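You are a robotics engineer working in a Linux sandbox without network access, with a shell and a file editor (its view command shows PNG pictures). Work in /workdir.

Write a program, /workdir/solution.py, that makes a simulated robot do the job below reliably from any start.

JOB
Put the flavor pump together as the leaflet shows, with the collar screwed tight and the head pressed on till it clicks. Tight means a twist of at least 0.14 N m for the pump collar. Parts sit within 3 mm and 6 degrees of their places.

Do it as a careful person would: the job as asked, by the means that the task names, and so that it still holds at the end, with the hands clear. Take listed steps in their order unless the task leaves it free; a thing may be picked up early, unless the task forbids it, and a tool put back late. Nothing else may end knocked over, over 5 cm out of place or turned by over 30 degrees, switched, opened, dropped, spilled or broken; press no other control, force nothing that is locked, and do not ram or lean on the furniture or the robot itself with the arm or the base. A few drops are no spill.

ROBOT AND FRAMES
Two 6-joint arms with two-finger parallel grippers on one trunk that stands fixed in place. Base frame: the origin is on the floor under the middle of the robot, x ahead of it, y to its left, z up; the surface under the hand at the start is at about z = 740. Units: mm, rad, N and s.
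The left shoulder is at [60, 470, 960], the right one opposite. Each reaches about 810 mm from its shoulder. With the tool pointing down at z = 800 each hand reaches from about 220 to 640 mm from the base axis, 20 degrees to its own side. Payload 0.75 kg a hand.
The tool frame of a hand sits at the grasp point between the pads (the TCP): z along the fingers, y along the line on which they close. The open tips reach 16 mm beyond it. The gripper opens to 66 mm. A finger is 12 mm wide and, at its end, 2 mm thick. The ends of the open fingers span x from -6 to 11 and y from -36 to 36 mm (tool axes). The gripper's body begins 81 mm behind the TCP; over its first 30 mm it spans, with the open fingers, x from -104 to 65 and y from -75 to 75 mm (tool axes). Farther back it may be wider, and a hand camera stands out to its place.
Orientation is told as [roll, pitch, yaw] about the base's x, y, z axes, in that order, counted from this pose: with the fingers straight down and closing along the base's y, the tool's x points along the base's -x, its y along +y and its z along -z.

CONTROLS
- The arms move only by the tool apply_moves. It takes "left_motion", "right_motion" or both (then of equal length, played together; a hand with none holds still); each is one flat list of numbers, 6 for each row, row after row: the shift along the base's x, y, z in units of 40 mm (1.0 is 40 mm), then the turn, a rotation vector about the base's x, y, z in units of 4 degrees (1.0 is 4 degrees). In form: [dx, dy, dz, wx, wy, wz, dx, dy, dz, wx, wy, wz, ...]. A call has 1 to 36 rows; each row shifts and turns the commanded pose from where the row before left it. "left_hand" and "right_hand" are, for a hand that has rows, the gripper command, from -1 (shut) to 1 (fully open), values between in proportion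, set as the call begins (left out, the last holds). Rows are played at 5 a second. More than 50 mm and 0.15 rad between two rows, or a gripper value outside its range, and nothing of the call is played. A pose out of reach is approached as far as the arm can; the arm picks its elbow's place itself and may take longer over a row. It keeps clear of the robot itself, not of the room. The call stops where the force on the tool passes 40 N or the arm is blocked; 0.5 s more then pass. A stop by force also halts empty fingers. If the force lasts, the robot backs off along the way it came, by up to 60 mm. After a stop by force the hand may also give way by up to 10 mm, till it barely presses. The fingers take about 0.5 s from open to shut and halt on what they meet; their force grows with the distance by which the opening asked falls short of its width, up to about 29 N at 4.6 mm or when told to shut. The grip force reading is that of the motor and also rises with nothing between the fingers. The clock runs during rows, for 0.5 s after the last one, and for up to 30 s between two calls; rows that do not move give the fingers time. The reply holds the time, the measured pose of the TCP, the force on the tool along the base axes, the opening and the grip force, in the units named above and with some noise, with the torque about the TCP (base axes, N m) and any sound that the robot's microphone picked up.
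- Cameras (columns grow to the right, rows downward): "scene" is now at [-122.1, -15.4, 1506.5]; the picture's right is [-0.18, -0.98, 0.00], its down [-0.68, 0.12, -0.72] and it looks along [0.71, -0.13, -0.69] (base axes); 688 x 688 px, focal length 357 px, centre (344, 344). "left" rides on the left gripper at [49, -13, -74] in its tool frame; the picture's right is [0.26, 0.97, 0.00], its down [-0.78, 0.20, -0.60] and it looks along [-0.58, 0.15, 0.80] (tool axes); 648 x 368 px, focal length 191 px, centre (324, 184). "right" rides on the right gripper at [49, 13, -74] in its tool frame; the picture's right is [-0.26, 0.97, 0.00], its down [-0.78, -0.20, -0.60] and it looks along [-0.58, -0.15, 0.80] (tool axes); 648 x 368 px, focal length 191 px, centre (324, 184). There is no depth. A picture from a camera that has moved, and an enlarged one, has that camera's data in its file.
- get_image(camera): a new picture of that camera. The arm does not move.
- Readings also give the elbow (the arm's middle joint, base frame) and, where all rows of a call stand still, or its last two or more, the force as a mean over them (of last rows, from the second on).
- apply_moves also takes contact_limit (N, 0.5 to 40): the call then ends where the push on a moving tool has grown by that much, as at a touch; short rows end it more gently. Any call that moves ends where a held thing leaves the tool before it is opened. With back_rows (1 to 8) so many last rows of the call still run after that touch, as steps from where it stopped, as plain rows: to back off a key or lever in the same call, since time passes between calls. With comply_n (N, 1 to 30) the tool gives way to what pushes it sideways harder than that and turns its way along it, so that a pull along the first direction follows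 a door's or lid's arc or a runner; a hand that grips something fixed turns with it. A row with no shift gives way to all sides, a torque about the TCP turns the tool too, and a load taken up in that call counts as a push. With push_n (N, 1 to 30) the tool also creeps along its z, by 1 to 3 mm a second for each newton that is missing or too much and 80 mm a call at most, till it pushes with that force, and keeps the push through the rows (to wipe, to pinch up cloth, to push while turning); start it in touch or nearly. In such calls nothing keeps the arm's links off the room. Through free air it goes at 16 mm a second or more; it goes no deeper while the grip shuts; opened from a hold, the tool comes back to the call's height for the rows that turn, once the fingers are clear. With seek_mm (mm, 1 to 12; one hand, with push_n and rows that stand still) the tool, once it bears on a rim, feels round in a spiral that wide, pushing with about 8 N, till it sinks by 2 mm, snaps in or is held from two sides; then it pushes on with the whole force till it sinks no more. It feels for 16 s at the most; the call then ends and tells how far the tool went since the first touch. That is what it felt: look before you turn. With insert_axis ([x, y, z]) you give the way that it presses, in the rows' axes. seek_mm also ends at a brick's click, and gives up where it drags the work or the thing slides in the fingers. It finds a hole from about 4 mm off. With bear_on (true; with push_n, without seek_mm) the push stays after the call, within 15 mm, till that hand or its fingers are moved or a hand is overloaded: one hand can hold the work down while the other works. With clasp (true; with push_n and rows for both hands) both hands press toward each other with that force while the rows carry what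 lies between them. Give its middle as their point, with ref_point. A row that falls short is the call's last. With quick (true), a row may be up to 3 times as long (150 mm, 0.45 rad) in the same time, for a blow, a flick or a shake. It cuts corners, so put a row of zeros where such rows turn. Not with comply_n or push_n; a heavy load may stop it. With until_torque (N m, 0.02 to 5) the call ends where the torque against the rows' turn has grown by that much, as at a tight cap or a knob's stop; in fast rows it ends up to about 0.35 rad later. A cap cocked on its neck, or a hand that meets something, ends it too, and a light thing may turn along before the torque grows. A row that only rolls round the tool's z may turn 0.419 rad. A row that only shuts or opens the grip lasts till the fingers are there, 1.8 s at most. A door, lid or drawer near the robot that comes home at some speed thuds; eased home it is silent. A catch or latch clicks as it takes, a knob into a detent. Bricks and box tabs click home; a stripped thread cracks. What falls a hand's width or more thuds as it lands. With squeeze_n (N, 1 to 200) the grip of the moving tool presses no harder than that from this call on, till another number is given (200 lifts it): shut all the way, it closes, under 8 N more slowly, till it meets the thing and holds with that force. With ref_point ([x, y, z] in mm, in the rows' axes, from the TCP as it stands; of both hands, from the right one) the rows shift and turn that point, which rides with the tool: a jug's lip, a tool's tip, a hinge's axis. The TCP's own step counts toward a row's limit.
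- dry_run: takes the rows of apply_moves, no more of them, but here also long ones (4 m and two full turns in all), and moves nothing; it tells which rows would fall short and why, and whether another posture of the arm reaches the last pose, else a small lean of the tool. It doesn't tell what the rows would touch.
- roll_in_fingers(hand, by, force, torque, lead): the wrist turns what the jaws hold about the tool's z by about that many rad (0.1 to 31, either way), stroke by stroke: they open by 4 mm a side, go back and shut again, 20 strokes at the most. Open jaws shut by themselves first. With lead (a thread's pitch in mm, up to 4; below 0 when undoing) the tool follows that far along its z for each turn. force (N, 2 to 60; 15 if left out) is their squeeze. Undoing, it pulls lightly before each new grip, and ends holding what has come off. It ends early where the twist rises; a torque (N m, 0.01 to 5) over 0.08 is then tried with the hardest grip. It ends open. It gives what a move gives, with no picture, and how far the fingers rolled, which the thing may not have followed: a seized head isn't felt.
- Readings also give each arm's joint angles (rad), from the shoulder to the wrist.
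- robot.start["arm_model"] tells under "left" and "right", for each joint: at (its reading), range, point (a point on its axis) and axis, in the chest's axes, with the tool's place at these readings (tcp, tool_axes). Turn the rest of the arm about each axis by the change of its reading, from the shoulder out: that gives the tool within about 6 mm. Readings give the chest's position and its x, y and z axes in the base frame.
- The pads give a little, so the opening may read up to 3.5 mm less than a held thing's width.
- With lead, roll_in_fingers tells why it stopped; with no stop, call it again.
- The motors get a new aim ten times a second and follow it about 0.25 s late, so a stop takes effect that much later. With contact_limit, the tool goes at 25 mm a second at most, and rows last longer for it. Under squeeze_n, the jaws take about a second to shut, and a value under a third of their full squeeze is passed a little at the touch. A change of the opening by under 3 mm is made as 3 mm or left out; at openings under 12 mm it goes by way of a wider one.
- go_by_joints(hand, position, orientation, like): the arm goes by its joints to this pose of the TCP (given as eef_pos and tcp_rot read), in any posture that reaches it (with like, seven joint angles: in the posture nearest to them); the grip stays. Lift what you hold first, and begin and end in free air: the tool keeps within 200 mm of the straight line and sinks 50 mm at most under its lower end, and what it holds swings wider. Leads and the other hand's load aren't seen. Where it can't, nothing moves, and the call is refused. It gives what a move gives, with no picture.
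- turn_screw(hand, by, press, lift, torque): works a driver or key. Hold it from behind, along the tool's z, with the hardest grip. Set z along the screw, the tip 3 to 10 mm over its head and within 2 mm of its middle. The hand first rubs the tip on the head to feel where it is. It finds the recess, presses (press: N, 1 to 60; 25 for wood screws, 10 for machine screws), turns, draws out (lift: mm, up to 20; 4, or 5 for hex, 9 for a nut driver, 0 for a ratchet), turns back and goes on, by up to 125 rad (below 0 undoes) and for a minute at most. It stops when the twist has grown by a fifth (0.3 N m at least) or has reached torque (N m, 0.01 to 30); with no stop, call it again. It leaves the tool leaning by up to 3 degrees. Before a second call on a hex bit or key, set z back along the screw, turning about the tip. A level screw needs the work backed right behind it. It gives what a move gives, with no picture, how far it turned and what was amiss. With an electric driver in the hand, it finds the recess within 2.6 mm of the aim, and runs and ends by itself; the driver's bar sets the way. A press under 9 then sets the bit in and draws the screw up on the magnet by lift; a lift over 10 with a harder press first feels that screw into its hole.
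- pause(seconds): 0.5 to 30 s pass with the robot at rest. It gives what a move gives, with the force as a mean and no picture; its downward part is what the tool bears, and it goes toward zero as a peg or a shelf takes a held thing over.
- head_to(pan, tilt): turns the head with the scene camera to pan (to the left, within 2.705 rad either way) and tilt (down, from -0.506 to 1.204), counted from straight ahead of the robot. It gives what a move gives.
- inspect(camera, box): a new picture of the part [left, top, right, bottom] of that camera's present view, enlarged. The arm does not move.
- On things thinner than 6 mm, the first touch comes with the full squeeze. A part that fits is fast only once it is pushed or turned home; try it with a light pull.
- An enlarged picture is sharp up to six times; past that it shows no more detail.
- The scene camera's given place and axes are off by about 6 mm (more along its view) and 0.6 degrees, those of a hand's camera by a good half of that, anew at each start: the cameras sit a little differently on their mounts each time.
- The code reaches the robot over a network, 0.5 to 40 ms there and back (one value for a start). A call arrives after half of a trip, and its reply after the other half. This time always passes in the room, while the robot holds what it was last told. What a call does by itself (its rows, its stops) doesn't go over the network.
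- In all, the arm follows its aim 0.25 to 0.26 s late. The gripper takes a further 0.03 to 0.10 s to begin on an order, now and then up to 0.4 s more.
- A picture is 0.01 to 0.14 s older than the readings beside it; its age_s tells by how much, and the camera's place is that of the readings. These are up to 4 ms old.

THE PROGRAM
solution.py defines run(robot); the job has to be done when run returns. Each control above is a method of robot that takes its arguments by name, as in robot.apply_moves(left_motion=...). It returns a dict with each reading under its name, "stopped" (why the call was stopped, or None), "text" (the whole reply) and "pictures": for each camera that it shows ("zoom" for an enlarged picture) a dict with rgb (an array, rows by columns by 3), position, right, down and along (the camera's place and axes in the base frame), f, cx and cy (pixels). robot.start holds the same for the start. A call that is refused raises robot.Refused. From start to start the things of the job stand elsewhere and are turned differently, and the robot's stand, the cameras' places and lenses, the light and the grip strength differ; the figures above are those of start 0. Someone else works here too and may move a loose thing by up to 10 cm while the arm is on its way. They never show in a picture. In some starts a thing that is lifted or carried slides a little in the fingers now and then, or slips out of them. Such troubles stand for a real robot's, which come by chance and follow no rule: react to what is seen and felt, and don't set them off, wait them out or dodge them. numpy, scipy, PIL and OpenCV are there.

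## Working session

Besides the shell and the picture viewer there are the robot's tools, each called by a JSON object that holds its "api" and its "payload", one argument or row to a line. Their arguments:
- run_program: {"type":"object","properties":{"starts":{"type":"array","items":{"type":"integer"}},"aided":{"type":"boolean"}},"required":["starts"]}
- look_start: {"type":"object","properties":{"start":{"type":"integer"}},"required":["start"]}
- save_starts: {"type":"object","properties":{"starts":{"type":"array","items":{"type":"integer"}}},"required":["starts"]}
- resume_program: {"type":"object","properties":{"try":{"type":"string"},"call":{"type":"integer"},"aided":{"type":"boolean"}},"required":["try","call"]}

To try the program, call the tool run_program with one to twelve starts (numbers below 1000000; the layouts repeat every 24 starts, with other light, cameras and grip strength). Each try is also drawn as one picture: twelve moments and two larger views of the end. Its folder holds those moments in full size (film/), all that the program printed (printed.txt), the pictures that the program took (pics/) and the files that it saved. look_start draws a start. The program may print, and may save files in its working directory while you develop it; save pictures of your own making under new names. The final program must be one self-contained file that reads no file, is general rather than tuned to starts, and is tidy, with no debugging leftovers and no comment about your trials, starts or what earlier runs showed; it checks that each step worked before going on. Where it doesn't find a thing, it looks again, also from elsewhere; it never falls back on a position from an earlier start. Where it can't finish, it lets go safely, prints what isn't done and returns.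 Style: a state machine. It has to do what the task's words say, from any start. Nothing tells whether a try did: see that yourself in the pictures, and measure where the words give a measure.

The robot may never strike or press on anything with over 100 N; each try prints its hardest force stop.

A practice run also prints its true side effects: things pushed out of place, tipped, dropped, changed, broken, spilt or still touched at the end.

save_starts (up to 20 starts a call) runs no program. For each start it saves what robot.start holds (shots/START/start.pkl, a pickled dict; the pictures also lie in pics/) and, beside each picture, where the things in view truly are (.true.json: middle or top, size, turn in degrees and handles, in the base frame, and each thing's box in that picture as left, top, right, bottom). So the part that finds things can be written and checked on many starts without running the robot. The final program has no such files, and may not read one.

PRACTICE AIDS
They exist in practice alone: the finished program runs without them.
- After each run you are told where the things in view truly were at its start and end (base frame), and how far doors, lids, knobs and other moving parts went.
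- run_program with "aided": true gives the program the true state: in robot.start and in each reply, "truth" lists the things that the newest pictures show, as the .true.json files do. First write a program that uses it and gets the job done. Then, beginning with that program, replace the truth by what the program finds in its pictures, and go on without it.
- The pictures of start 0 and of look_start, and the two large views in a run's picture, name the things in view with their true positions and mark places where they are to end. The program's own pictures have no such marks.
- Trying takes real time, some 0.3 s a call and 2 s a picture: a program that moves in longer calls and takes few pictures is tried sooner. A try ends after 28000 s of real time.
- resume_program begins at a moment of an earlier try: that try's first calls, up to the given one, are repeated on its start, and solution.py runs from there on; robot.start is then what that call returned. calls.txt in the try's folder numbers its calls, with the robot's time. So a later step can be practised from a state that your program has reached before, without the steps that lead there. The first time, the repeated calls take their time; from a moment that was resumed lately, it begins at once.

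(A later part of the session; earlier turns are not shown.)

```bash
cd /workdir/dev; cat head.py kin.py vis.py
```

```text
"""Puts the flavor pump together."""
from contextlib import suppress
from enum import Enum, auto
from itertools import product, zip_longest
from operator import itemgetter

import cv2
import numpy as np
from scipy.optimize import least_squares
from scipy.spatial.transform import Rotation
import numpy as np
from scipy.spatial.transform import Rotation

UP = np.array([0.0, 0.0, 1.0])
TOOL_DOWN = np.diag([-1.0, 1.0, -1.0])


def turn(vector):
    return Rotation.from_rotvec(vector).as_matrix()


def turn_of(matrix):
    return Rotation.from_matrix(matrix).as_rotvec()


def about(axis, angle):
    c, s = np.cos(angle), np.sin(angle)
    i, j = (axis + 1) % 3, (axis + 2) % 3
    m = np.eye(3)
    m[i, i], m[i, j], m[j, i], m[j, j] = c, -s, s, c
    return m


def pose(point, axes=None):
    m = np.eye(4)
    m[:3, 3] = point
    if axes is not None:
        m[:3, :3] = axes
    return m


def inv(m):
    return pose(-m[:3, :3].T @ m[:3, 3], m[:3, :3].T)


def shifted(m, shift):
    return pose(m[:3, 3] + shift, m[:3, :3])


def between(a, b):
    """Shift and rotation vector, in base axes, that take pose a to pose b."""
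    return np.append(b[:3, 3] - a[:3, 3], turn_of(b[:3, :3] @ a[:3, :3].T))


def spun(angle):
    return pose(np.zeros(3), about(2, angle))


def yaw_of(m):
    return np.arctan2(m[1, 0] - m[0, 1], m[0, 0] + m[1, 1])


def upright(m):
    return pose(m[:3, 3], about(2, yaw_of(m)))


def apply(m, points):
    return np.asarray(points) @ m[:3, :3].T + m[:3, 3]


def wrap(angle, period=2 * np.pi):
    return (angle + period / 2) % period - period / 2


def tool_axes(yaw, tilt):
    """Fingers leaning from straight down by tilt towards the heading yaw, closing level."""
    return about(2, yaw) @ about(1, -tilt) @ TOOL_DOWN


class Kinematics:
    """Waist, shoulder, elbow and a ball wrist; joint angles as read, without the unused third."""

    def __init__(self, model, chest):
        points, at = np.array(model["point"]), model["at"]
        self.shoulder = points[1] + chest
        self.upper = np.linalg.norm(points[3] - points[1])
        self.fore = np.linalg.norm(points[5] - points[3])
        self.hand = np.linalg.norm(model["tcp"] - points[5])
        self.crook = np.arccos((points[3] - points[1])[2] / self.upper) - at[1]
        self.side = np.sign(model["axis"][0][2])
        self.limits = np.delete(np.array(model["range"]), 2, axis=0)

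    def chain(self, q):
        """Tool pose, and a point on and the direction of each joint's axis."""
        s = self.side
        waist = about(2, s * q[0])
        elbow = self.shoulder + waist @ about(1, q[1] + self.crook) @ UP * self.upper
        fore = waist @ about(1, q[1] + q[2])
        wrist = elbow + fore[:, 2] * self.fore
        rolled = fore @ about(2, s * q[3])
        axes = rolled @ about(1, q[4]) @ about(2, s * q[5])
        points = np.array([self.shoulder, self.shoulder, elbow, wrist, wrist, wrist])
        lines = np.array([s * UP, waist[:, 1], waist[:, 1], s * fore[:, 2], rolled[:, 1], s * axes[:, 2]])
        return pose(wrist + axes[:, 2] * self.hand, axes), points, lines

    def forward(self, q):
        return self.chain(q)[0]

    def inverse(self, tool):
        """Joint angles for a tool pose, with the elbow up and the wrist bent forward, or None."""
        s = self.side
        d = tool[:3, 3] - tool[:3, 2] * self.hand - self.shoulder
        span = np.linalg.norm(d)
        bend = (span ** 2 - self.upper ** 2 - self.fore ** 2) / (2 * self.upper * self.fore)
        if abs(bend) >= 1:
            return None
        bend = np.arccos(bend)
        heading = np.arctan2(d[1], d[0])
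        lean = np.arccos(d[2] / span) - np.arctan2(self.fore * np.sin(bend), self.upper + self.fore * np.cos(bend))
        m = (about(2, heading) @ about(1, lean + bend)).T @ tool[:3, :3]
        pitch = np.arccos(np.clip(m[2, 2], -1, 1))
        a, b = np.arctan2(m[1, 2], m[0, 2]), np.arctan2(m[2, 1], -m[2, 0])
        return np.array([s * heading, lean - self.crook, bend + self.crook, s * a, pitch, s * b])
import cv2


def unit(vectors):
    return vectors / np.maximum(np.linalg.norm(vectors, axis=-1, keepdims=True), 1e-9)


def nudge(x):
    """Small rigid motion: three shifts and a rotation vector."""
    return pose(x[:3], turn(x[3:6]))


class Loft:
    """Body swept along z. Its section is a core rectangle grown by the profile's radius."""

    def __init__(self, profile, rims=(), core=(0, 0), at=(0, 0, 0), axes=None, sides=True):
        self.profile = np.array(profile, float)
        self.rims = [self.profile[i] for i in rims]
        self.core = np.array(core, float)
        self.frame = pose(at, axes)
        self.sides = sides

    def holds(self, points, margin):
        p = apply(inv(self.frame), points)
        radius, z = self.profile.T
        out = np.maximum(np.abs(p[..., :2]) - self.core, 0)
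        return ((p[..., 2] > z[0] + margin) & (p[..., 2] < z[-1] - margin)
                & (np.hypot(out[..., 0], out[..., 1]) < np.interp(p[..., 2], z, radius) - margin))

    def distance(self, points):
        p = apply(inv(self.frame), points)
        radius, z = self.profile.T
        out = np.maximum(np.abs(p[..., :2]) - self.core, 0)
        beside = np.hypot(out[..., 0], out[..., 1]) - np.interp(p[..., 2], z, radius)
        beyond = np.maximum(z[0] - p[..., 2], p[..., 2] - z[-1])
        return np.hypot(np.maximum(beside, 0), np.maximum(beyond, 0)) + np.minimum(np.maximum(beside, beyond), 0)

    def skin(self, step):
        radius, z = self.profile.T
        levels = np.linspace(z[0], z[-1], int((z[-1] - z[0]) / step) + 2)
        return apply(self.frame, np.vstack([self.rim(np.interp(h, z, radius), h, step)[0] for h in levels]))

    def rim(self, radius, z, step):
        count = 4 * int(np.ceil(max(np.pi * radius / 2 / step, 2)))
        a = (np.arange(count) + 0.5) * 2 * np.pi / count
        out = np.column_stack([np.cos(a), np.sin(a)])
        points, normals = [out * radius + np.sign(out) * self.core], [out]
        for k in (0, 1):
            count = int(2 * self.core[1 - k] / step)
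            run = ((np.arange(count) + 0.5) / max(count, 1) * 2 - 1) * self.core[1 - k]
            for s in (-1, 1):
                out = np.tile(np.eye(2)[k] * s, (count, 1))
                points.append(out * (self.core[k] + radius) + np.outer(run, np.eye(2)[1 - k]))
                normals.append(out)
        points, normals = np.vstack(points), np.vstack(normals)
        return (np.column_stack([points, np.full(len(points), z)]),
                np.column_stack([-normals[:, 1], normals[:, 0], np.zeros(len(points))]))

    def flanks(self, eye, step):
        for (r0, z0), (r1, z1) in zip(self.profile[:-1], self.profile[1:]):
            count = int(np.hypot(r1 - r0, z1 - z0) / step + 0.5)
            if z1 - z0 < 0.2 or not count:
                continue
            t = (np.arange(count) + 0.5) / count
            for corner in {(sx * self.core[0], sy * self.core[1]) for sx in (-1, 1) for sy in (-1, 1)}:
                d = eye[:2] - corner
                cosine = (r0 + (r1 - r0) / (z1 - z0) * (eye[2] - z0)) / max(np.hypot(*d), 1e-6)
                for s in (-1, 1) if abs(cosine) < 1 else ():
                    a = np.arctan2(d[1], d[0]) + s * np.arccos(cosine)
                    out = np.array([np.cos(a), np.sin(a)])
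                    if (out * corner >= 0).all():
                        way = np.append(out * (r1 - r0), z1 - z0)
                        yield (np.append(corner + out * r0, z0) + np.outer(t, way),
                               np.tile(way / np.linalg.norm(way), (count, 1)))

    def edges(self, eye, step):
        found = [self.rim(r, z, step) for r, z in self.rims]
        if self.sides:
            found += self.flanks(apply(inv(self.frame), eye), step)
        return [(apply(self.frame, p), t @ self.frame[:3, :3].T) for p, t in found]


class Sphere(Loft):
    def __init__(self, radius):
        a = np.linspace(0, np.pi, 9)
        super().__init__(np.column_stack([np.sin(a), 1 - np.cos(a)]) * radius)
        self.radius = radius

    def edges(self, eye, step):
        way = eye - UP * self.radius
        axes = np.linalg.svd(way[None])[2][[1, 2, 0]].T
        points, tangents = self.rim(self.radius * (1 + 0.5 * self.radius ** 2 / (way @ way)), 0, step)
        return [(points @ axes.T + UP * self.radius, tangents @ axes.T)]


class Shape:
    """Solids less hollows. A clear shape hides nothing else, and its linings show through it."""

    def __init__(self, solids, hollows=(), clear=False, linings=()):
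        self.solids, self.hollows, self.clear, self.linings = solids, hollows, clear, linings
        self.skin = np.vstack([solid.skin(8) for solid in solids])
        self.middle = (self.skin.min(0) + self.skin.max(0)) / 2
        self.radius = np.linalg.norm(self.skin - self.middle, axis=1).max()
        spots = np.random.default_rng(0).uniform(self.skin.min(0), self.skin.max(0), (2000, 3))
        self.inside = spots[self.distance(spots) < -2][:20]

    def distance(self, points):
        return np.min([solid.distance(points) for solid in self.solids], axis=0)

    def holds(self, points, margin=0.0):
        inside = np.any([s.holds(points, margin) for s in self.solids], axis=0)
        for hollow in self.hollows:
            inside &= ~hollow.holds(points, -margin - 0.01)
        return inside

    def hides(self, points, eye, margin=0.25):
        ways = eye - points
        lengths = np.linalg.norm(ways, axis=1)[:, None]
        steps = np.minimum(np.cumsum(np.linspace(0.7, 6.0, 70)), lengths) / lengths
        return self.holds(points[:, None] + steps[..., None] * ways[:, None], margin).any(1)

    def edges(self, eye, step):
        found = [e for loft in [*self.solids, *self.hollows] for e in loft.edges(eye, step)]
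        points, tangents = np.vstack([p for p, _ in found]), np.vstack([t for _, t in found])
        seen = ~self.hides(points, eye)
        found = [(points[seen], tangents[seen]), *(e for loft in self.linings for e in loft.edges(eye, step))]
        return np.vstack([p for p, _ in found]), np.vstack([t for _, t in found])


class Picture:
    def __init__(self, data):
        self.rgb = data["rgb"]
        self.f, self.centre = data["f"], np.array([data["cx"], data["cy"]]) - 0.5
        u, _, vt = np.linalg.svd(np.array([data["right"], data["down"], data["along"]]).T)
        self.pose = pose(data["position"], u @ vt)
        self.size = np.array(self.rgb.shape[1::-1])
        self.blocked = np.zeros(self.rgb.shape[:2], np.uint8)
        r, g, b = np.moveaxis(np.log(self.rgb.astype(np.float32) + 25), 2, 0)
        self.tone = cv2.GaussianBlur(np.dstack([(r + g + b) / 3, r - g, g - b]), (0, 0), 0.8)
        self.maps = {}

    def pixels(self, points):
        """Pixels of points given in the camera's frame."""
        return self.centre + self.f * points[..., :2] / np.maximum(points[..., 2:], 1.0)

    def hull(self, points):
        return cv2.convexHull(np.clip(self.pixels(points), -3e4, 3e4).astype(np.int32))

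    def sample(self, pixels):
        pixels = pixels.astype(np.float32)
        return cv2.remap(self.tone, pixels[..., 0], pixels[..., 1], cv2.INTER_LINEAR, borderMode=cv2.BORDER_REPLICATE)

    def contour(self, shape, frame, spacing=6.0):
        """Edge points of a shape at frame in the camera, with their pixels and normals."""
        eye = inv(frame)[:3, 3]
        points, tangents = shape.edges(eye, spacing * max(np.linalg.norm(eye), 60) / self.f)
        seen = apply(frame, points)
        pixels = self.pixels(seen)
        run = self.pixels(apply(frame, points + 0.05 * tangents)) - pixels
        keep = (seen[:, 2] > 15) & (np.linalg.norm(run, axis=1) * seen[:, 2] > 0.01 * self.f)
        return points[keep], pixels[keep], unit(run[keep]) @ [[0, 1], [-1, 0]]

    def outline(self, shape, frame, screens=()):
        """The part of the contour that is in the picture and that neither mask nor screens hide."""
        points, pixels, normals = self.contour(shape, frame)
        seen = apply(frame, points)
        keep = (pixels > 3).all(1) & (pixels < self.size - 4).all(1)
        index = np.round(pixels[keep]).astype(int)
        keep[keep] = self.blocked[index[:, 1], index[:, 0]] == 0
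        for screen, place in screens:
            middle, ways = apply(place, screen.middle), unit(seen)
            near = keep & (np.linalg.norm(middle - ways * (ways @ middle)[:, None], axis=1) < screen.radius)
            if near.any():
                keep[near] = ~screen.hides(apply(inv(place), seen[near]), inv(place)[:3, 3])
        return points[keep], pixels[keep], normals[keep]

    def steps_across(self, pixels, normals, reach):
        """Edges on each point's normal: their offsets and their weights from 0 to 1."""
        offsets = np.arange(-reach - 2, reach + 3, dtype=float)
        line = pixels[:, None] + offsets[:, None] * normals[:, None]
        along = normals @ [[0, 1], [-1, 0]]
        strips = [self.sample(line + k * along[:, None]) for k in (-2.5, -1.2, 0, 1.2, 2.5)]
        profile = np.mean(strips, axis=0)
        across = np.linalg.norm(profile[:, 2:] - profile[:, :-2], axis=2) / 2
        askew = np.linalg.norm(strips[4] - strips[0], axis=2)[:, 2:-2] / 5
        low, mid, high = across[:, :-2], across[:, 1:-1], across[:, 2:]
        peak = (mid > low) & (mid >= high)
        shift = np.where(peak, 0.5 * (low - high) / np.minimum(low - 2 * mid + high, -1e-9), 0)
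        return offsets[2:-2] + shift, peak * mid ** 2 / (mid ** 2 + 0.012 ** 2 + 8 * askew ** 2)

    def edge_maps(self, blur):
        """How much each pixel looks like an edge, for twelve directions of the normal."""
        if blur in self.maps:
            return self.maps[blur]
        tone = cv2.GaussianBlur(self.tone, (0, 0), 0.6 * blur)
        gx, gy = (cv2.Sobel(tone, cv2.CV_32F, *d) / 8 for d in ((1, 0), (0, 1)))
        xx, xy, yy = (gx * gx).sum(2), (gx * gy).sum(2), (gy * gy).sum(2)
        maps = self.maps[blur] = []
        for a in np.arange(12) * np.pi / 12:
            c, s = np.float32(np.cos(a)), np.float32(np.sin(a))
            across = c * c * xx + 2 * c * s * xy + s * s * yy
            m = across / (across + 10 * (xx + yy - across) + (0.008 / blur) ** 2)
            maps.append(cv2.GaussianBlur(m, (0, 0), 0.7 * blur))
        return maps


def directions(normals):
    return np.round(np.arctan2(normals[:, 1], normals[:, 0]) * 12 / np.pi).astype(int) % 12


def sweep(picture, outlines, reach, blur=1.5):
    """Slides outlines over a picture: (score, index of the outline, shift) of each, best first."""
    maps = [np.pad(m, reach + 1, constant_values=0.1) for m in picture.edge_maps(blur)]
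    found, n = [], 2 * reach + 1
    for index, (pixels, normals) in enumerate(outlines):
        if len(pixels) < 8:
            continue
        total = np.zeros((n, n), np.float32)
        for (u, v), k in zip(np.round(pixels).astype(int) + 1, directions(normals)):
            total += maps[k][v:v + n, u:u + n]
        v, u = np.unravel_index(total.argmax(), total.shape)
        found.append((total[v, u] / len(pixels), index, np.array([u - reach, v - reach], float)))
    return sorted(found, key=lambda f: -f[0])


def linearise(sightings, spread, z):
    """For each sighting: its picture, outline and how the outline's pixels move with z."""
    moved = [sightings((z + 1e-3 * e) * spread) for e in np.eye(len(z))]
    for k, (picture, shape, frame, *screens) in enumerate(sightings(z * spread)):
        points, pixels, normals = picture.outline(shape, frame, *screens)
        slopes = np.stack([picture.pixels(apply(m[k][2], points)) - pixels for m in moved], axis=2) / 1e-3
        scale = picture.f / max(apply(frame, points)[:, 2].mean(), 20) if len(points) else 1.0
        yield picture, pixels, normals, slopes, scale


def catch(sightings, spread, start):
    """A better start for fit: each outline is slid over its picture as far as the prior allows."""
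    seen = []
    for picture, pixels, normals, slopes, scale in linearise(sightings, spread, start / spread):
        if len(pixels) >= 12:
            slope = slopes.mean(0)
            reach = int(np.clip(2.5 * np.linalg.norm(slope, axis=1).max(), 3, 110))
            _, _, shift = sweep(picture, [(pixels, normals)], reach, float(np.clip(np.round(0.4 * scale), 1, 4)))[0]
            seen.append((slope / (0.5 * scale + 1), shift / (0.5 * scale + 1)))
    z, weights = np.zeros(len(spread)), np.ones(len(seen))
    for _ in range(5 if seen else 0):
        info = np.eye(len(z)) + sum(w * s.T @ s for w, (s, _) in zip(weights, seen))
        z = np.linalg.solve(info, sum(w * s.T @ d for w, (s, d) in zip(weights, seen)))
        weights = [1 / (1 + np.sum((s @ z - d) ** 2) / 2) for s, d in seen]
    return start + z * spread


def fit(sightings, spread, start=None, widths=(5, 3, 2, 1.2, 0.8)):
    """Moves outlines onto the pictures' edges.

    sightings(x) lists (picture, shape, frame in the camera, screens if any) for parameters x, whose
    prior is a zero-mean Gaussian of the given spread. Returns x, its information matrix and, for each
    sighting, the share of its outline that found an edge (NaN where too little of it is in view).
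    """
    spread = np.asarray(spread, float)
    z = np.zeros(len(spread)) if start is None else start / spread
    for width in widths:
        blocks = [(np.einsum("ik,ikj->ij", normals, slopes), *picture.steps_across(pixels, normals, int(3 * width + 2)))
                  if len(pixels) >= 8 else None
                  for picture, pixels, normals, slopes, _ in linearise(sightings, spread, z)]
        step = np.zeros(len(z))
        for _ in range(6):
            info, pull, shares = np.eye(len(z)), -z.copy(), []
            for block in blocks:
                if block is None:
                    shares.append(np.nan)
                    continue
                slopes, offsets, weights = block
                near = weights * np.exp(-0.5 * ((offsets - (slopes @ step)[:, None]) / width) ** 2)
                shares.append(near.max(1).mean())
                near = near / (near.sum(1, keepdims=True) + 0.15) / (4 * width ** 2)
                info += (slopes.T * near.sum(1)) @ slopes
                pull += slopes.T @ (near * offsets).sum(1)
            step = np.linalg.solve(info, pull)
        z = z + step
    return z * spread, info / np.outer(spread, spread), np.array(shares)


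class Fingers:
    """The straight edges by which the fingers show in their own hand's camera."""

    LINES = [((3.6, 0.1, 16.3), (-1.0, -0.1, 15.9), 4),
             ((-2.7, 0.1, 14.0), (-22.5, 5.65, -40.3), 24),
             ((7.05, 1.94, 17.3), (13.8, 15.0, -14.4), 20)]
    HULLS = [[(5, 0, 17), (-2.5, 0, 16.5), (5, 2, 17), (-26, 6, -47), (-22, 24, -47), (17, 6, -37), (17, 23, -37)],
             [(x, y, z) for x, z in ((16, -36), (22, -41), (26, -50), (22, -58), (17, -70), (-29, -57), (-26, -47))
              for y in (6.5, 28.5)]]

    def __init__(self, gap):
        self.gap = gap

    def spread(self, points):
        points = np.asarray(points, float) + [0, self.gap / 2, 0]
        return points, points * [1, -1, 1]

    def edges(self, eye, step):
        runs = [p for a, b, count in self.LINES for p in self.spread(np.linspace(a, b, count))]
        return np.vstack(runs), np.vstack([np.gradient(p, axis=0) / np.linalg.norm(p[1] - p[0]) for p in runs])

    def block(self, picture, frame, margin=1.2):
        border = int(2 * margin * picture.f / np.linalg.norm(frame[:3, 3]) + 1)
        for hull in (picture.hull(apply(frame, points)) for corners in self.HULLS for points in self.spread(corners)):
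            cv2.fillConvexPoly(picture.blocked, hull, 1)
            cv2.polylines(picture.blocked, [hull], True, 1, border)
```

```bash
cd /workdir/dev; cat arm.py shapes.py eyes.py
```

```text
TOOL_SHIFT = pose([0.9, 0.4, -2.2])
FRICTION = np.array([1.6, 0, 4.0, 0, 1.0, 0]) * 1e-3
SAG = {1: -0.009, -1: -0.038}
SLACK = np.array([0.3, 0.3, 1.5, 0.015, 0.015, 0.015])


def jacobian(point, points, lines):
    return np.vstack([np.cross(lines, point - points).T, lines.T])


class Setback(Exception):
    """Something didn't come off."""


class Link:
    """The robot, with its newest readings."""

    def __init__(self, robot):
        self.robot, self.readings = robot, dict(robot.start)

    def __call__(self, control, **arguments):
        reply = getattr(self.robot, control)(**arguments)
        self.readings.update(reply)
        return reply


class Arm:
    """One arm. Poses are true poses: the readings corrected by the joints' offsets."""

    def __init__(self, link, side):
        self.link, self.side = link, side
        self.kin = Kinematics(link.readings["arm_model"][side], np.round(link.readings["chest position"]))
        self.offsets = np.zeros(6)
        self.lag = np.array([0, 0, -0.005, 0, -0.002, 0])
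        self.sag = dict(SAG)
        self.anchor()

    def reading(self, name):
        return self.link.readings[f"{self.side}_{name}"]

    def read_pose(self):
        return pose(self.reading("eef_pos"), Rotation.from_euler("xyz", self.reading("tcp_rot")).as_matrix() @ TOOL_DOWN)

    def joints(self):
        """Joint readings, sharpened by the finer reading of the tool's place."""
        q = np.delete(self.reading("joint angles"), 2)
        tool, points, lines = self.kin.chain(q)
        weights = np.repeat([1 / 150, 1.0], 3)
        slopes = jacobian(tool[:3, 3], points, lines) * weights[:, None]
        miss = between(tool, self.read_pose()) * weights
        return q + np.linalg.solve(slopes.T @ slopes + 0.02 * np.eye(6), slopes.T @ miss)

    def tool(self, q=None):
        return self.kin.forward((self.joints() if q is None else q) + self.offsets) @ TOOL_SHIFT

    def solve(self, tool):
        q = self.kin.inverse(tool @ inv(TOOL_SHIFT))
        return None if q is None else q - self.offsets

    def anchor(self):
        """Gives the robot an aim that holds the arm where it is, so that its aim is known from here on."""
        self.way = np.zeros(6)
        self.aim = self.lead(self.joints(), self.way)
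        tool = self.kin.forward(self.aim)
        try:
            self.link("go_by_joints", hand=self.side, position=tool[:3, 3].tolist(), like=self.reading("joint angles"),
                      orientation=Rotation.from_matrix(tool[:3, :3] @ TOOL_DOWN).as_euler("xyz").tolist())
        except self.link.robot.Refused:
            self.aim = self.joints()

    def lever(self, q):
        """How far the wrist is out from the shoulder, in units of its usual reach."""
        return np.hypot(*(self.kin.chain(q)[1][3] - self.kin.shoulder)[:2]) / 550

    def lead(self, q, way):
        """The aim that holds the joints at q when they have come the given way."""
        aim = q + self.lag + way * FRICTION
        aim[1] = q[1] + np.interp(way[1], [-1, 1], [self.sag[-1], self.sag[1]]) * self.lever(q)
        return aim

    def learn(self, before):
        """Takes the joints' lag behind their aim from a move through free air."""
        q = self.joints()
        self.lag = np.clip(self.lag + 0.4 * (self.aim - q - self.way * FRICTION - self.lag), -0.018, 0.012)
        if abs(self.way[1]) == 1:
            way = int(self.way[1])
            sag = (self.aim[1] - q[1]) / self.lever(q)
            if (q[1] - before[1]) * way > 0.003 or (sag - self.sag[way]) * way > 0:
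                self.sag[way] = np.clip((sag + self.sag[way]) / 2, SAG[way] - 0.012, SAG[way] + 0.012)

    def push(self):
        """The upward force on the tool, as the shoulder feels it."""
        tool, points, lines = self.kin.chain(self.joints())
        slope = jacobian(tool[:3, 3], points, lines)[:, 1]
        return slope @ np.append(self.reading("wrist_force"), 1000 * np.array(self.reading("torque"))) / slope[2]

    def play(self, aims, **options):
        """Sends joint aims as rows; False where the robot stopped short."""
        steps = [self.aim]
        for aim in aims:
            way = between(self.kin.forward(steps[-1]), self.kin.forward(aim))
            count = int(max(np.linalg.norm(way[:3]) / 42, np.linalg.norm(way[3:]) / 0.13)) + 1
            steps += list(np.linspace(steps[-1], aim, count + 1)[1:])
        for first in range(0, len(steps) - 1, 36):
            batch = steps[first:first + 37]
            poses = [self.kin.forward(q) for q in batch]
            rows = np.array([between(a, b) for a, b in zip(poses, poses[1:])]) / np.repeat([40, np.radians(4)], 3)
            reply = self.link("apply_moves", **{f"{self.side}_motion": rows.ravel().tolist()}, **options)
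            if reply["stopped"] or "out of reach" in reply["text"]:
                SAY("  stop", self.side, reply["stopped"], "reach" if "out of reach" in reply["text"] else "", self.tool()[:3, 3], self.gap())
                self.anchor()
                return False
            self.aim = batch[-1]
        return True

    def follow(self, path, speed=1.0, **options):
        """Runs through joint postures in even rows, leading each joint by its sag and its friction."""
        aims, last = [self.aim], self.joints()
        for q in path:
            self.way = np.clip(self.way + (q - last) / 0.003, -1, 1)
            aims += [self.lead(last + 0.1 * (q - last), self.way), self.lead(q, self.way)]
            last = q
        aims = np.array(aims)
        places = np.array([self.kin.forward(q)[:3, 3] for q in aims])
        turns = np.abs(np.diff(aims, axis=0))
        lengths = np.maximum.reduce([np.linalg.norm(np.diff(places, axis=0), axis=1) / 25,
                                     turns.max(1) / 0.07, turns.sum(1) / 0.14, np.full(len(turns), 1e-6)])
        marks = np.append(0, np.cumsum(lengths)) / speed
        times = np.linspace(0, marks[-1], int(marks[-1]) + 2)[1:]
        rows = np.column_stack([np.interp(times, marks, column) for column in aims.T])
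        return self.play([*rows, rows[-1]], **options)

    def line(self, start, goal):
        """Postures along a straight line, or None where it leaves the reach."""
        way = between(start, goal)
        count = int(max(np.linalg.norm(way[:3]) / 10, np.linalg.norm(way[3:]) / 0.05)) + 1
        path = [self.solve(pose(start[:3, 3] + t * way[:3], turn(t * way[3:]) @ start[:3, :3]))
                for t in np.linspace(0, 1, count + 1)[1:]]
        return None if any(q is None for q in path) else path

    def slide(self, goal, **options):
        path = self.line(self.tool(), goal)
        if path is None or not self.follow(path, 0.4, **options):
            raise Setback(f"the {self.side} arm was stopped")

    def park(self):
        """Eases the shoulder to the middle of its friction, where it doesn't creep."""
        if self.way[1]:
            self.way[1] = 0
            aim = self.aim.copy()
            aim[1] = self.lead(self.joints(), self.way)[1]
            self.play([aim, aim])

    def miss(self, goal, point):
        return between(self.tool() @ pose(point), goal @ pose(point))

    def joint_step(self, move, point, resting=()):
        """The turns that give a point of the tool a small move, without the resting joints."""
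        q = self.joints()
        slopes = jacobian(apply(self.tool(q), point), *self.kin.chain(q + self.offsets)[1:]) / SLACK[:, None]
        slopes[:, list(resting)] = 0
        return np.linalg.solve(slopes.T @ slopes + np.eye(6) / 0.03 ** 2, slopes.T @ (move / SLACK))

    def jog(self, move, point, resting=()):
        step = self.joint_step(move, point, resting)
        way = np.where(np.abs(step) > 2e-4, np.sign(step), self.way * (np.arange(6) != 1))
        aim = self.aim + step + (way - self.way) * FRICTION
        if way[1] != self.way[1]:
            aim[1] = self.lead(self.joints() + step, way * 0.85)[1]
        self.way = way
        return self.play([aim, aim])

    def settle(self, goal, point=(0, 0, 0), level=0.5, height=1.2, rounds=14):
        """Brings a point of the tool to where it is in the pose goal, in free air."""
        for _ in range(rounds):
            miss, before = self.miss(goal, point), self.joints()
            off, turned = np.hypot(*miss[:2]), np.abs(miss[3:]).max()
            TRACE.append([0, *miss[:3], self.push(), self.way[1], 1e3 * (self.aim - before)[1], 1e3 * self.sag[1], 1e3 * self.sag[-1], self.lever(before)])
            if self.push() > 7:
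                raise Setback(f"the {self.side} hand has met something")
            if off < level and abs(miss[2]) < height and turned < 0.015:
                break
            resting = [0] * int(off < 1.5 and turned < 0.02) + [1] * int(abs(miss[2]) < height)
            gain = 0.55 if off < 1.5 else 0.85
            if not self.jog(miss * [gain, gain, 0.85, 0.4, 0.4, 0.4], point, resting):
                raise Setback(f"the {self.side} arm was stopped")
            self.learn(before)

    def sink(self, goal, point=(0, 0, 0), steer=0.0, force=4.2):
        """Lowers a point of the tool to where it is in goal, or till it presses with force.

        It is steered closely for the first steer mm and loosely after that. Returns the height that is left.
        """
        top = -self.miss(goal, point)[2]
        for _ in range(int(max(top, 0) / 2) + 15):
            miss = self.miss(goal, point)
            TRACE.append([1, *miss[:3], self.push(), self.way[1], 1e3 * (self.aim - self.joints())[1], *self.reading("wrist_force")])
            if miss[2] > -0.7 or self.push() > force:
                break
            closely = top + miss[2] < steer
            gain = 0.5 if closely else 0.4 * max(1 - 1.5 / max(np.hypot(*miss[:2]), 0.1), 0)
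            drop = min(2.0 if closely else 3.0, max(-miss[2], 1.5))
            if not self.jog(np.array([*miss[:2] * gain, -drop, 0, 0, 0]), point):
                raise Setback(f"the {self.side} arm was stopped")
        return -self.miss(goal, point)[2]

    def bear_down(self, goal, point, force):
        """Presses straight down towards goal, with up to force; True once something has clicked."""
        for _ in range(45):
            miss = self.miss(goal, point)
            TRACE.append([2, *miss[:3], self.push(), *np.degrees(miss[3:]), self.gap()])
            if miss[2] > 0 or self.push() > force:
                break
            aim = self.aim + self.joint_step(np.array([*miss[:2] * 0.6, -3.0, *miss[3:] * 0.4]), point)
            went_on = self.play([aim, aim])
            if any(sound in self.link.readings["text"] for sound in ("snap", "click")):
                return True
            if not went_on:
                break
        return False

    def relax(self):
        """Takes the load off all joints."""
        self.way = np.zeros(6)
        aim = self.lead(self.joints(), self.way)
        self.play([*np.linspace(self.aim, aim, 6)[1:], aim])

    def gap(self):
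        return self.reading("finger_gap")

    def grip(self, gap, **options):
        self.park()
        self.play([self.aim] * 5, **{f"{self.side}_hand": float(np.clip(gap / 33 - 1, -1, 1))}, **options)
        return self.gap()
TABLE = 740.0

STAND = Shape([Loft([(12, 0), (12, 30)], rims=[1], core=(43, 73), sides=False)],
              [Loft([(4, 8), (4, 30)], rims=[1], core=(25.5, 25.5), at=(0, 42.5, 0), sides=False),
               Loft([(21.5, 20), (21.5, 30)], rims=[1], at=(0, -34.7, 0), sides=False)])
BLOCK = Shape([Loft([(6, 0), (6, 34)], rims=[0, 1], core=(89, 24))])
JAR = Shape([Loft([(6, 0), (6, 81), (5, 84)], rims=[0, 2], core=(22, 22)), Loft([(17.3, 84), (17.3, 105)], rims=[1])],
            [Loft([(14.2, 80), (14.2, 105)], rims=[1], sides=False)], True, [Loft([(2.1, 8), (2.1, 76)], core=(22, 22))])
BARREL = Shape([Loft([(4, 0), (4, 29), (12.5, 37.3), (12.5, 110)], rims=[2, 3]), Loft([(17.5, 94), (17.5, 97)], rims=[0, 1])],
               [Loft([(9.3, 40), (9.3, 109), (10.4, 110)], rims=[1], sides=False)])
BALL = Shape([Sphere(6.0)])
SPRING = Shape([Loft([(8.8, 0), (8.8, 37.6)], rims=[0, 1])], clear=True)
PLUNGER = Shape([Loft([(9, 0), (9, 13)], rims=[0, 1]), Loft([(5, 13), (5, 73), (4, 74)], rims=[2])])
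COLLAR = Shape([Loft([(22.4, 0), (22.4, 34)], rims=[0, 1])],
               [Loft([(5.55, 0), (5.55, 33), (6.6, 34)], rims=[1, 2], sides=False), Loft([(19, 0), (19, 31)], rims=[0], sides=False)])
RING = Shape([Loft([(11, 0), (11, 14)], rims=[0, 1])],
             [Loft([(5.4, 0), (5.4, 13), (6.45, 14)], rims=[1, 2], sides=False)])
CUP = Shape([Loft([(19.5, 0), (23.5, 51.3)], rims=[0, 1])], [Loft([(18.5, 1), (22.4, 51.3)], rims=[1], sides=False)])
HEAD = Shape([Loft([(13.7, 0), (13.7, 14), (14.6, 14.1), (17, 25.8), (14, 28)], rims=[0, 3, 4]),
              Loft([(3.55, 17), (3.55, 66)], at=(0, 0, 20.5), axes=about(0, np.pi / 2 + 0.03)),
              Loft([(3.55, 0), (3.55, 9)], rims=[0], at=(0, -77, 0))])

# Colours against the table's, as mean and spread of log brightness, red less green and green less blue.
GREY = ((-0.2, -0.12, -0.23), (0.25, 0.04, 0.05))
BROWN = ((-0.8, 0.13, -0.03), (0.25, 0.07, 0.08))
CLEAR = ((-0.2, -0.07, -0.09), (0.2, 0.035, 0.045))
WHITE = ((-0.08, -0.09, -0.17), (0.25, 0.05, 0.06))
STEEL = ((-0.33, -0.07, -0.17), (0.45, 0.08, 0.14))
BLACK = ((-1.0, -0.11, -0.24), (0.25, 0.06, 0.09))
RED = ((-0.66, 0.73, -0.14), (0.3, 0.2, 0.1))
def rigid(axes):
    u, _, vt = np.linalg.svd(axes)
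    return u @ vt


RIGHT_MOUNT = pose([48.6, 13, -74], rigid(np.array([[-0.257, 0.9664, 0], [-0.7747, -0.206, -0.5977],
                                                    [-0.5777, -0.1536, 0.8017]]).T))
MOUNTS = {"right": RIGHT_MOUNT, "left": np.diag([1, -1, 1, 1]) @ RIGHT_MOUNT @ np.diag([-1, 1, 1, 1])}


def on_table(x, y, yaw):
    return pose([x, y, TABLE], about(2, yaw))


class Camera:
    def __init__(self, link, name):
        self.link, self.name = link, name
        self.whole = Picture(link.robot.start["pictures"][name])

    def shoot(self, points=None, margin=1.15):
        """A new picture, enlarged round the given points of the room if there are any."""
        size = self.whole.size
        if points is not None:
            pixels = self.whole.pixels(apply(inv(self.place()), points))
            half = np.clip((np.ptp(pixels, axis=0) / size).max() * margin, 1 / 6, 1) * size / 2
            middle = np.clip((pixels.min(0) + pixels.max(0)) / 2, half, size - half)
            box = np.clip(np.round([middle - half, middle + half]), 0, size)
        if points is None or half[0] > 0.45 * size[0]:
            picture = Picture(self.link("get_image", camera=self.name)["pictures"][self.name])
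        else:
            picture = Picture(self.link("inspect", camera=self.name, box=box.ravel().tolist())["pictures"]["zoom"])
        picture.pose = self.place()
        return picture


class SceneCamera(Camera):
    def __init__(self, link):
        super().__init__(link, "scene")
        self.pose = self.whole.pose

    def place(self):
        return self.pose


class HandCamera(Camera):
    def __init__(self, link, arm):
        super().__init__(link, arm.side)
        self.arm, self.mount = arm, MOUNTS[arm.side]

    def place(self):
        return self.arm.tool() @ self.mount

    def takes_in(self, tool, point):
        """Whether a point of the room lies well within the view from the pose tool."""
        pixel = self.whole.pixels(apply(inv(tool @ self.mount), point))
        return (np.abs(pixel / self.whole.size - 0.5) < 0.4).all()

    def shoot(self, points=None, margin=1.15, mask=True):
        picture = super().shoot(points, margin)
        picture.joints = self.arm.joints()
        if mask:
            Fingers(self.arm.reading("finger_gap")).block(picture, inv(self.mount))
        return picture

    def find_mount(self, pictures):
        """Finds how the camera sits on the hand from the open fingers."""
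        fingers, nominal = Fingers(self.arm.reading("finger_gap")), MOUNTS[self.name]
        results = [fit(lambda x: [(p, fingers, inv(nominal @ nudge(x))) for p in pictures], [2.3, 2.3, 4.5, 0.005, 0.005, 0.005],
                       np.pad(start, (0, 3)), (4, 2, 1.2, 0.8)) for start in product((-4, 0, 4), (-4, 0, 4), (-10, -3, 3, 10))]
        x, _, shares = max(results, key=lambda result: result[2].mean())
        if not shares.mean() > 0.55:
            raise Setback(f"the {self.name} fingers don't show in their camera")
        self.mount = nominal @ nudge(x)
        for picture in pictures:
            fingers.block(picture, inv(self.mount))


def resect(picture, tool, mount, stand):
    """True tool pose from one picture of the stand, its covariance, and how well the outline fits."""
    def frame(x):
        return inv(tool @ nudge(x) @ mount) @ stand

    guesses = [np.array([0, 0, 0, a, b, c]) for a in (-0.05, 0, 0.05) for b in (-0.06, 0, 0.06) for c in (-0.05, 0, 0.05)]
    results = []
    for _, index, shift in sweep(picture, [picture.outline(STAND, frame(x))[1:] for x in guesses], 25)[:3]:
        start = guesses[index].copy()
        start[:3] = -mount[:3, :3] @ np.append(shift, 0) * apply(frame(start), [0, 0, 30])[2] / picture.f
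        results.append(fit(lambda x: [(picture, STAND, frame(x))], [15] * 3 + [0.08] * 3, start, (4, 3, 2, 1.2, 0.8, 0.8)))
        if results[-1][2][0] > 0.7:
            break
    x, info, shares = max(results, key=lambda r: r[2][0])
    return tool @ nudge(x), np.linalg.inv(info), shares[0]


def find_offsets(arms, views, stand):
    """Joint offsets of both arms and the stand's pose, from tool poses seen relative to the stand."""
    spread = np.array([0.025, 0.015, 0.015, 0.06, 0.06, 0.06] * 2 + [15, 15, 0.03])

    def misses(z):
        x = z * spread
        found = [z]
        for arm, joints, seen, covariance in views:
            k = 6 * arms.index(arm)
            tool = arm.kin.forward(joints + x[k:k + 6]) @ TOOL_SHIFT
            error = inv(stand @ pose([x[12], x[13], 0], about(2, x[14])) @ seen) @ tool
            noise = covariance + np.diag([0.8 ** 2] * 3 + [0.004 ** 2] * 3)
            found.append(np.linalg.solve(np.linalg.cholesky(noise), between(np.eye(4), error)))
        return np.concatenate(found)

    result = least_squares(misses, np.zeros(15), loss="soft_l1", f_scale=2.0)
    x = result.x * spread
    for k, arm in enumerate(arms):
        arm.offsets = x[6 * k:6 * k + 6]
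    return stand @ pose([x[12], x[13], 0], about(2, x[14])), np.abs(result.fun[15:]).reshape(-1, 6).max(1)
```

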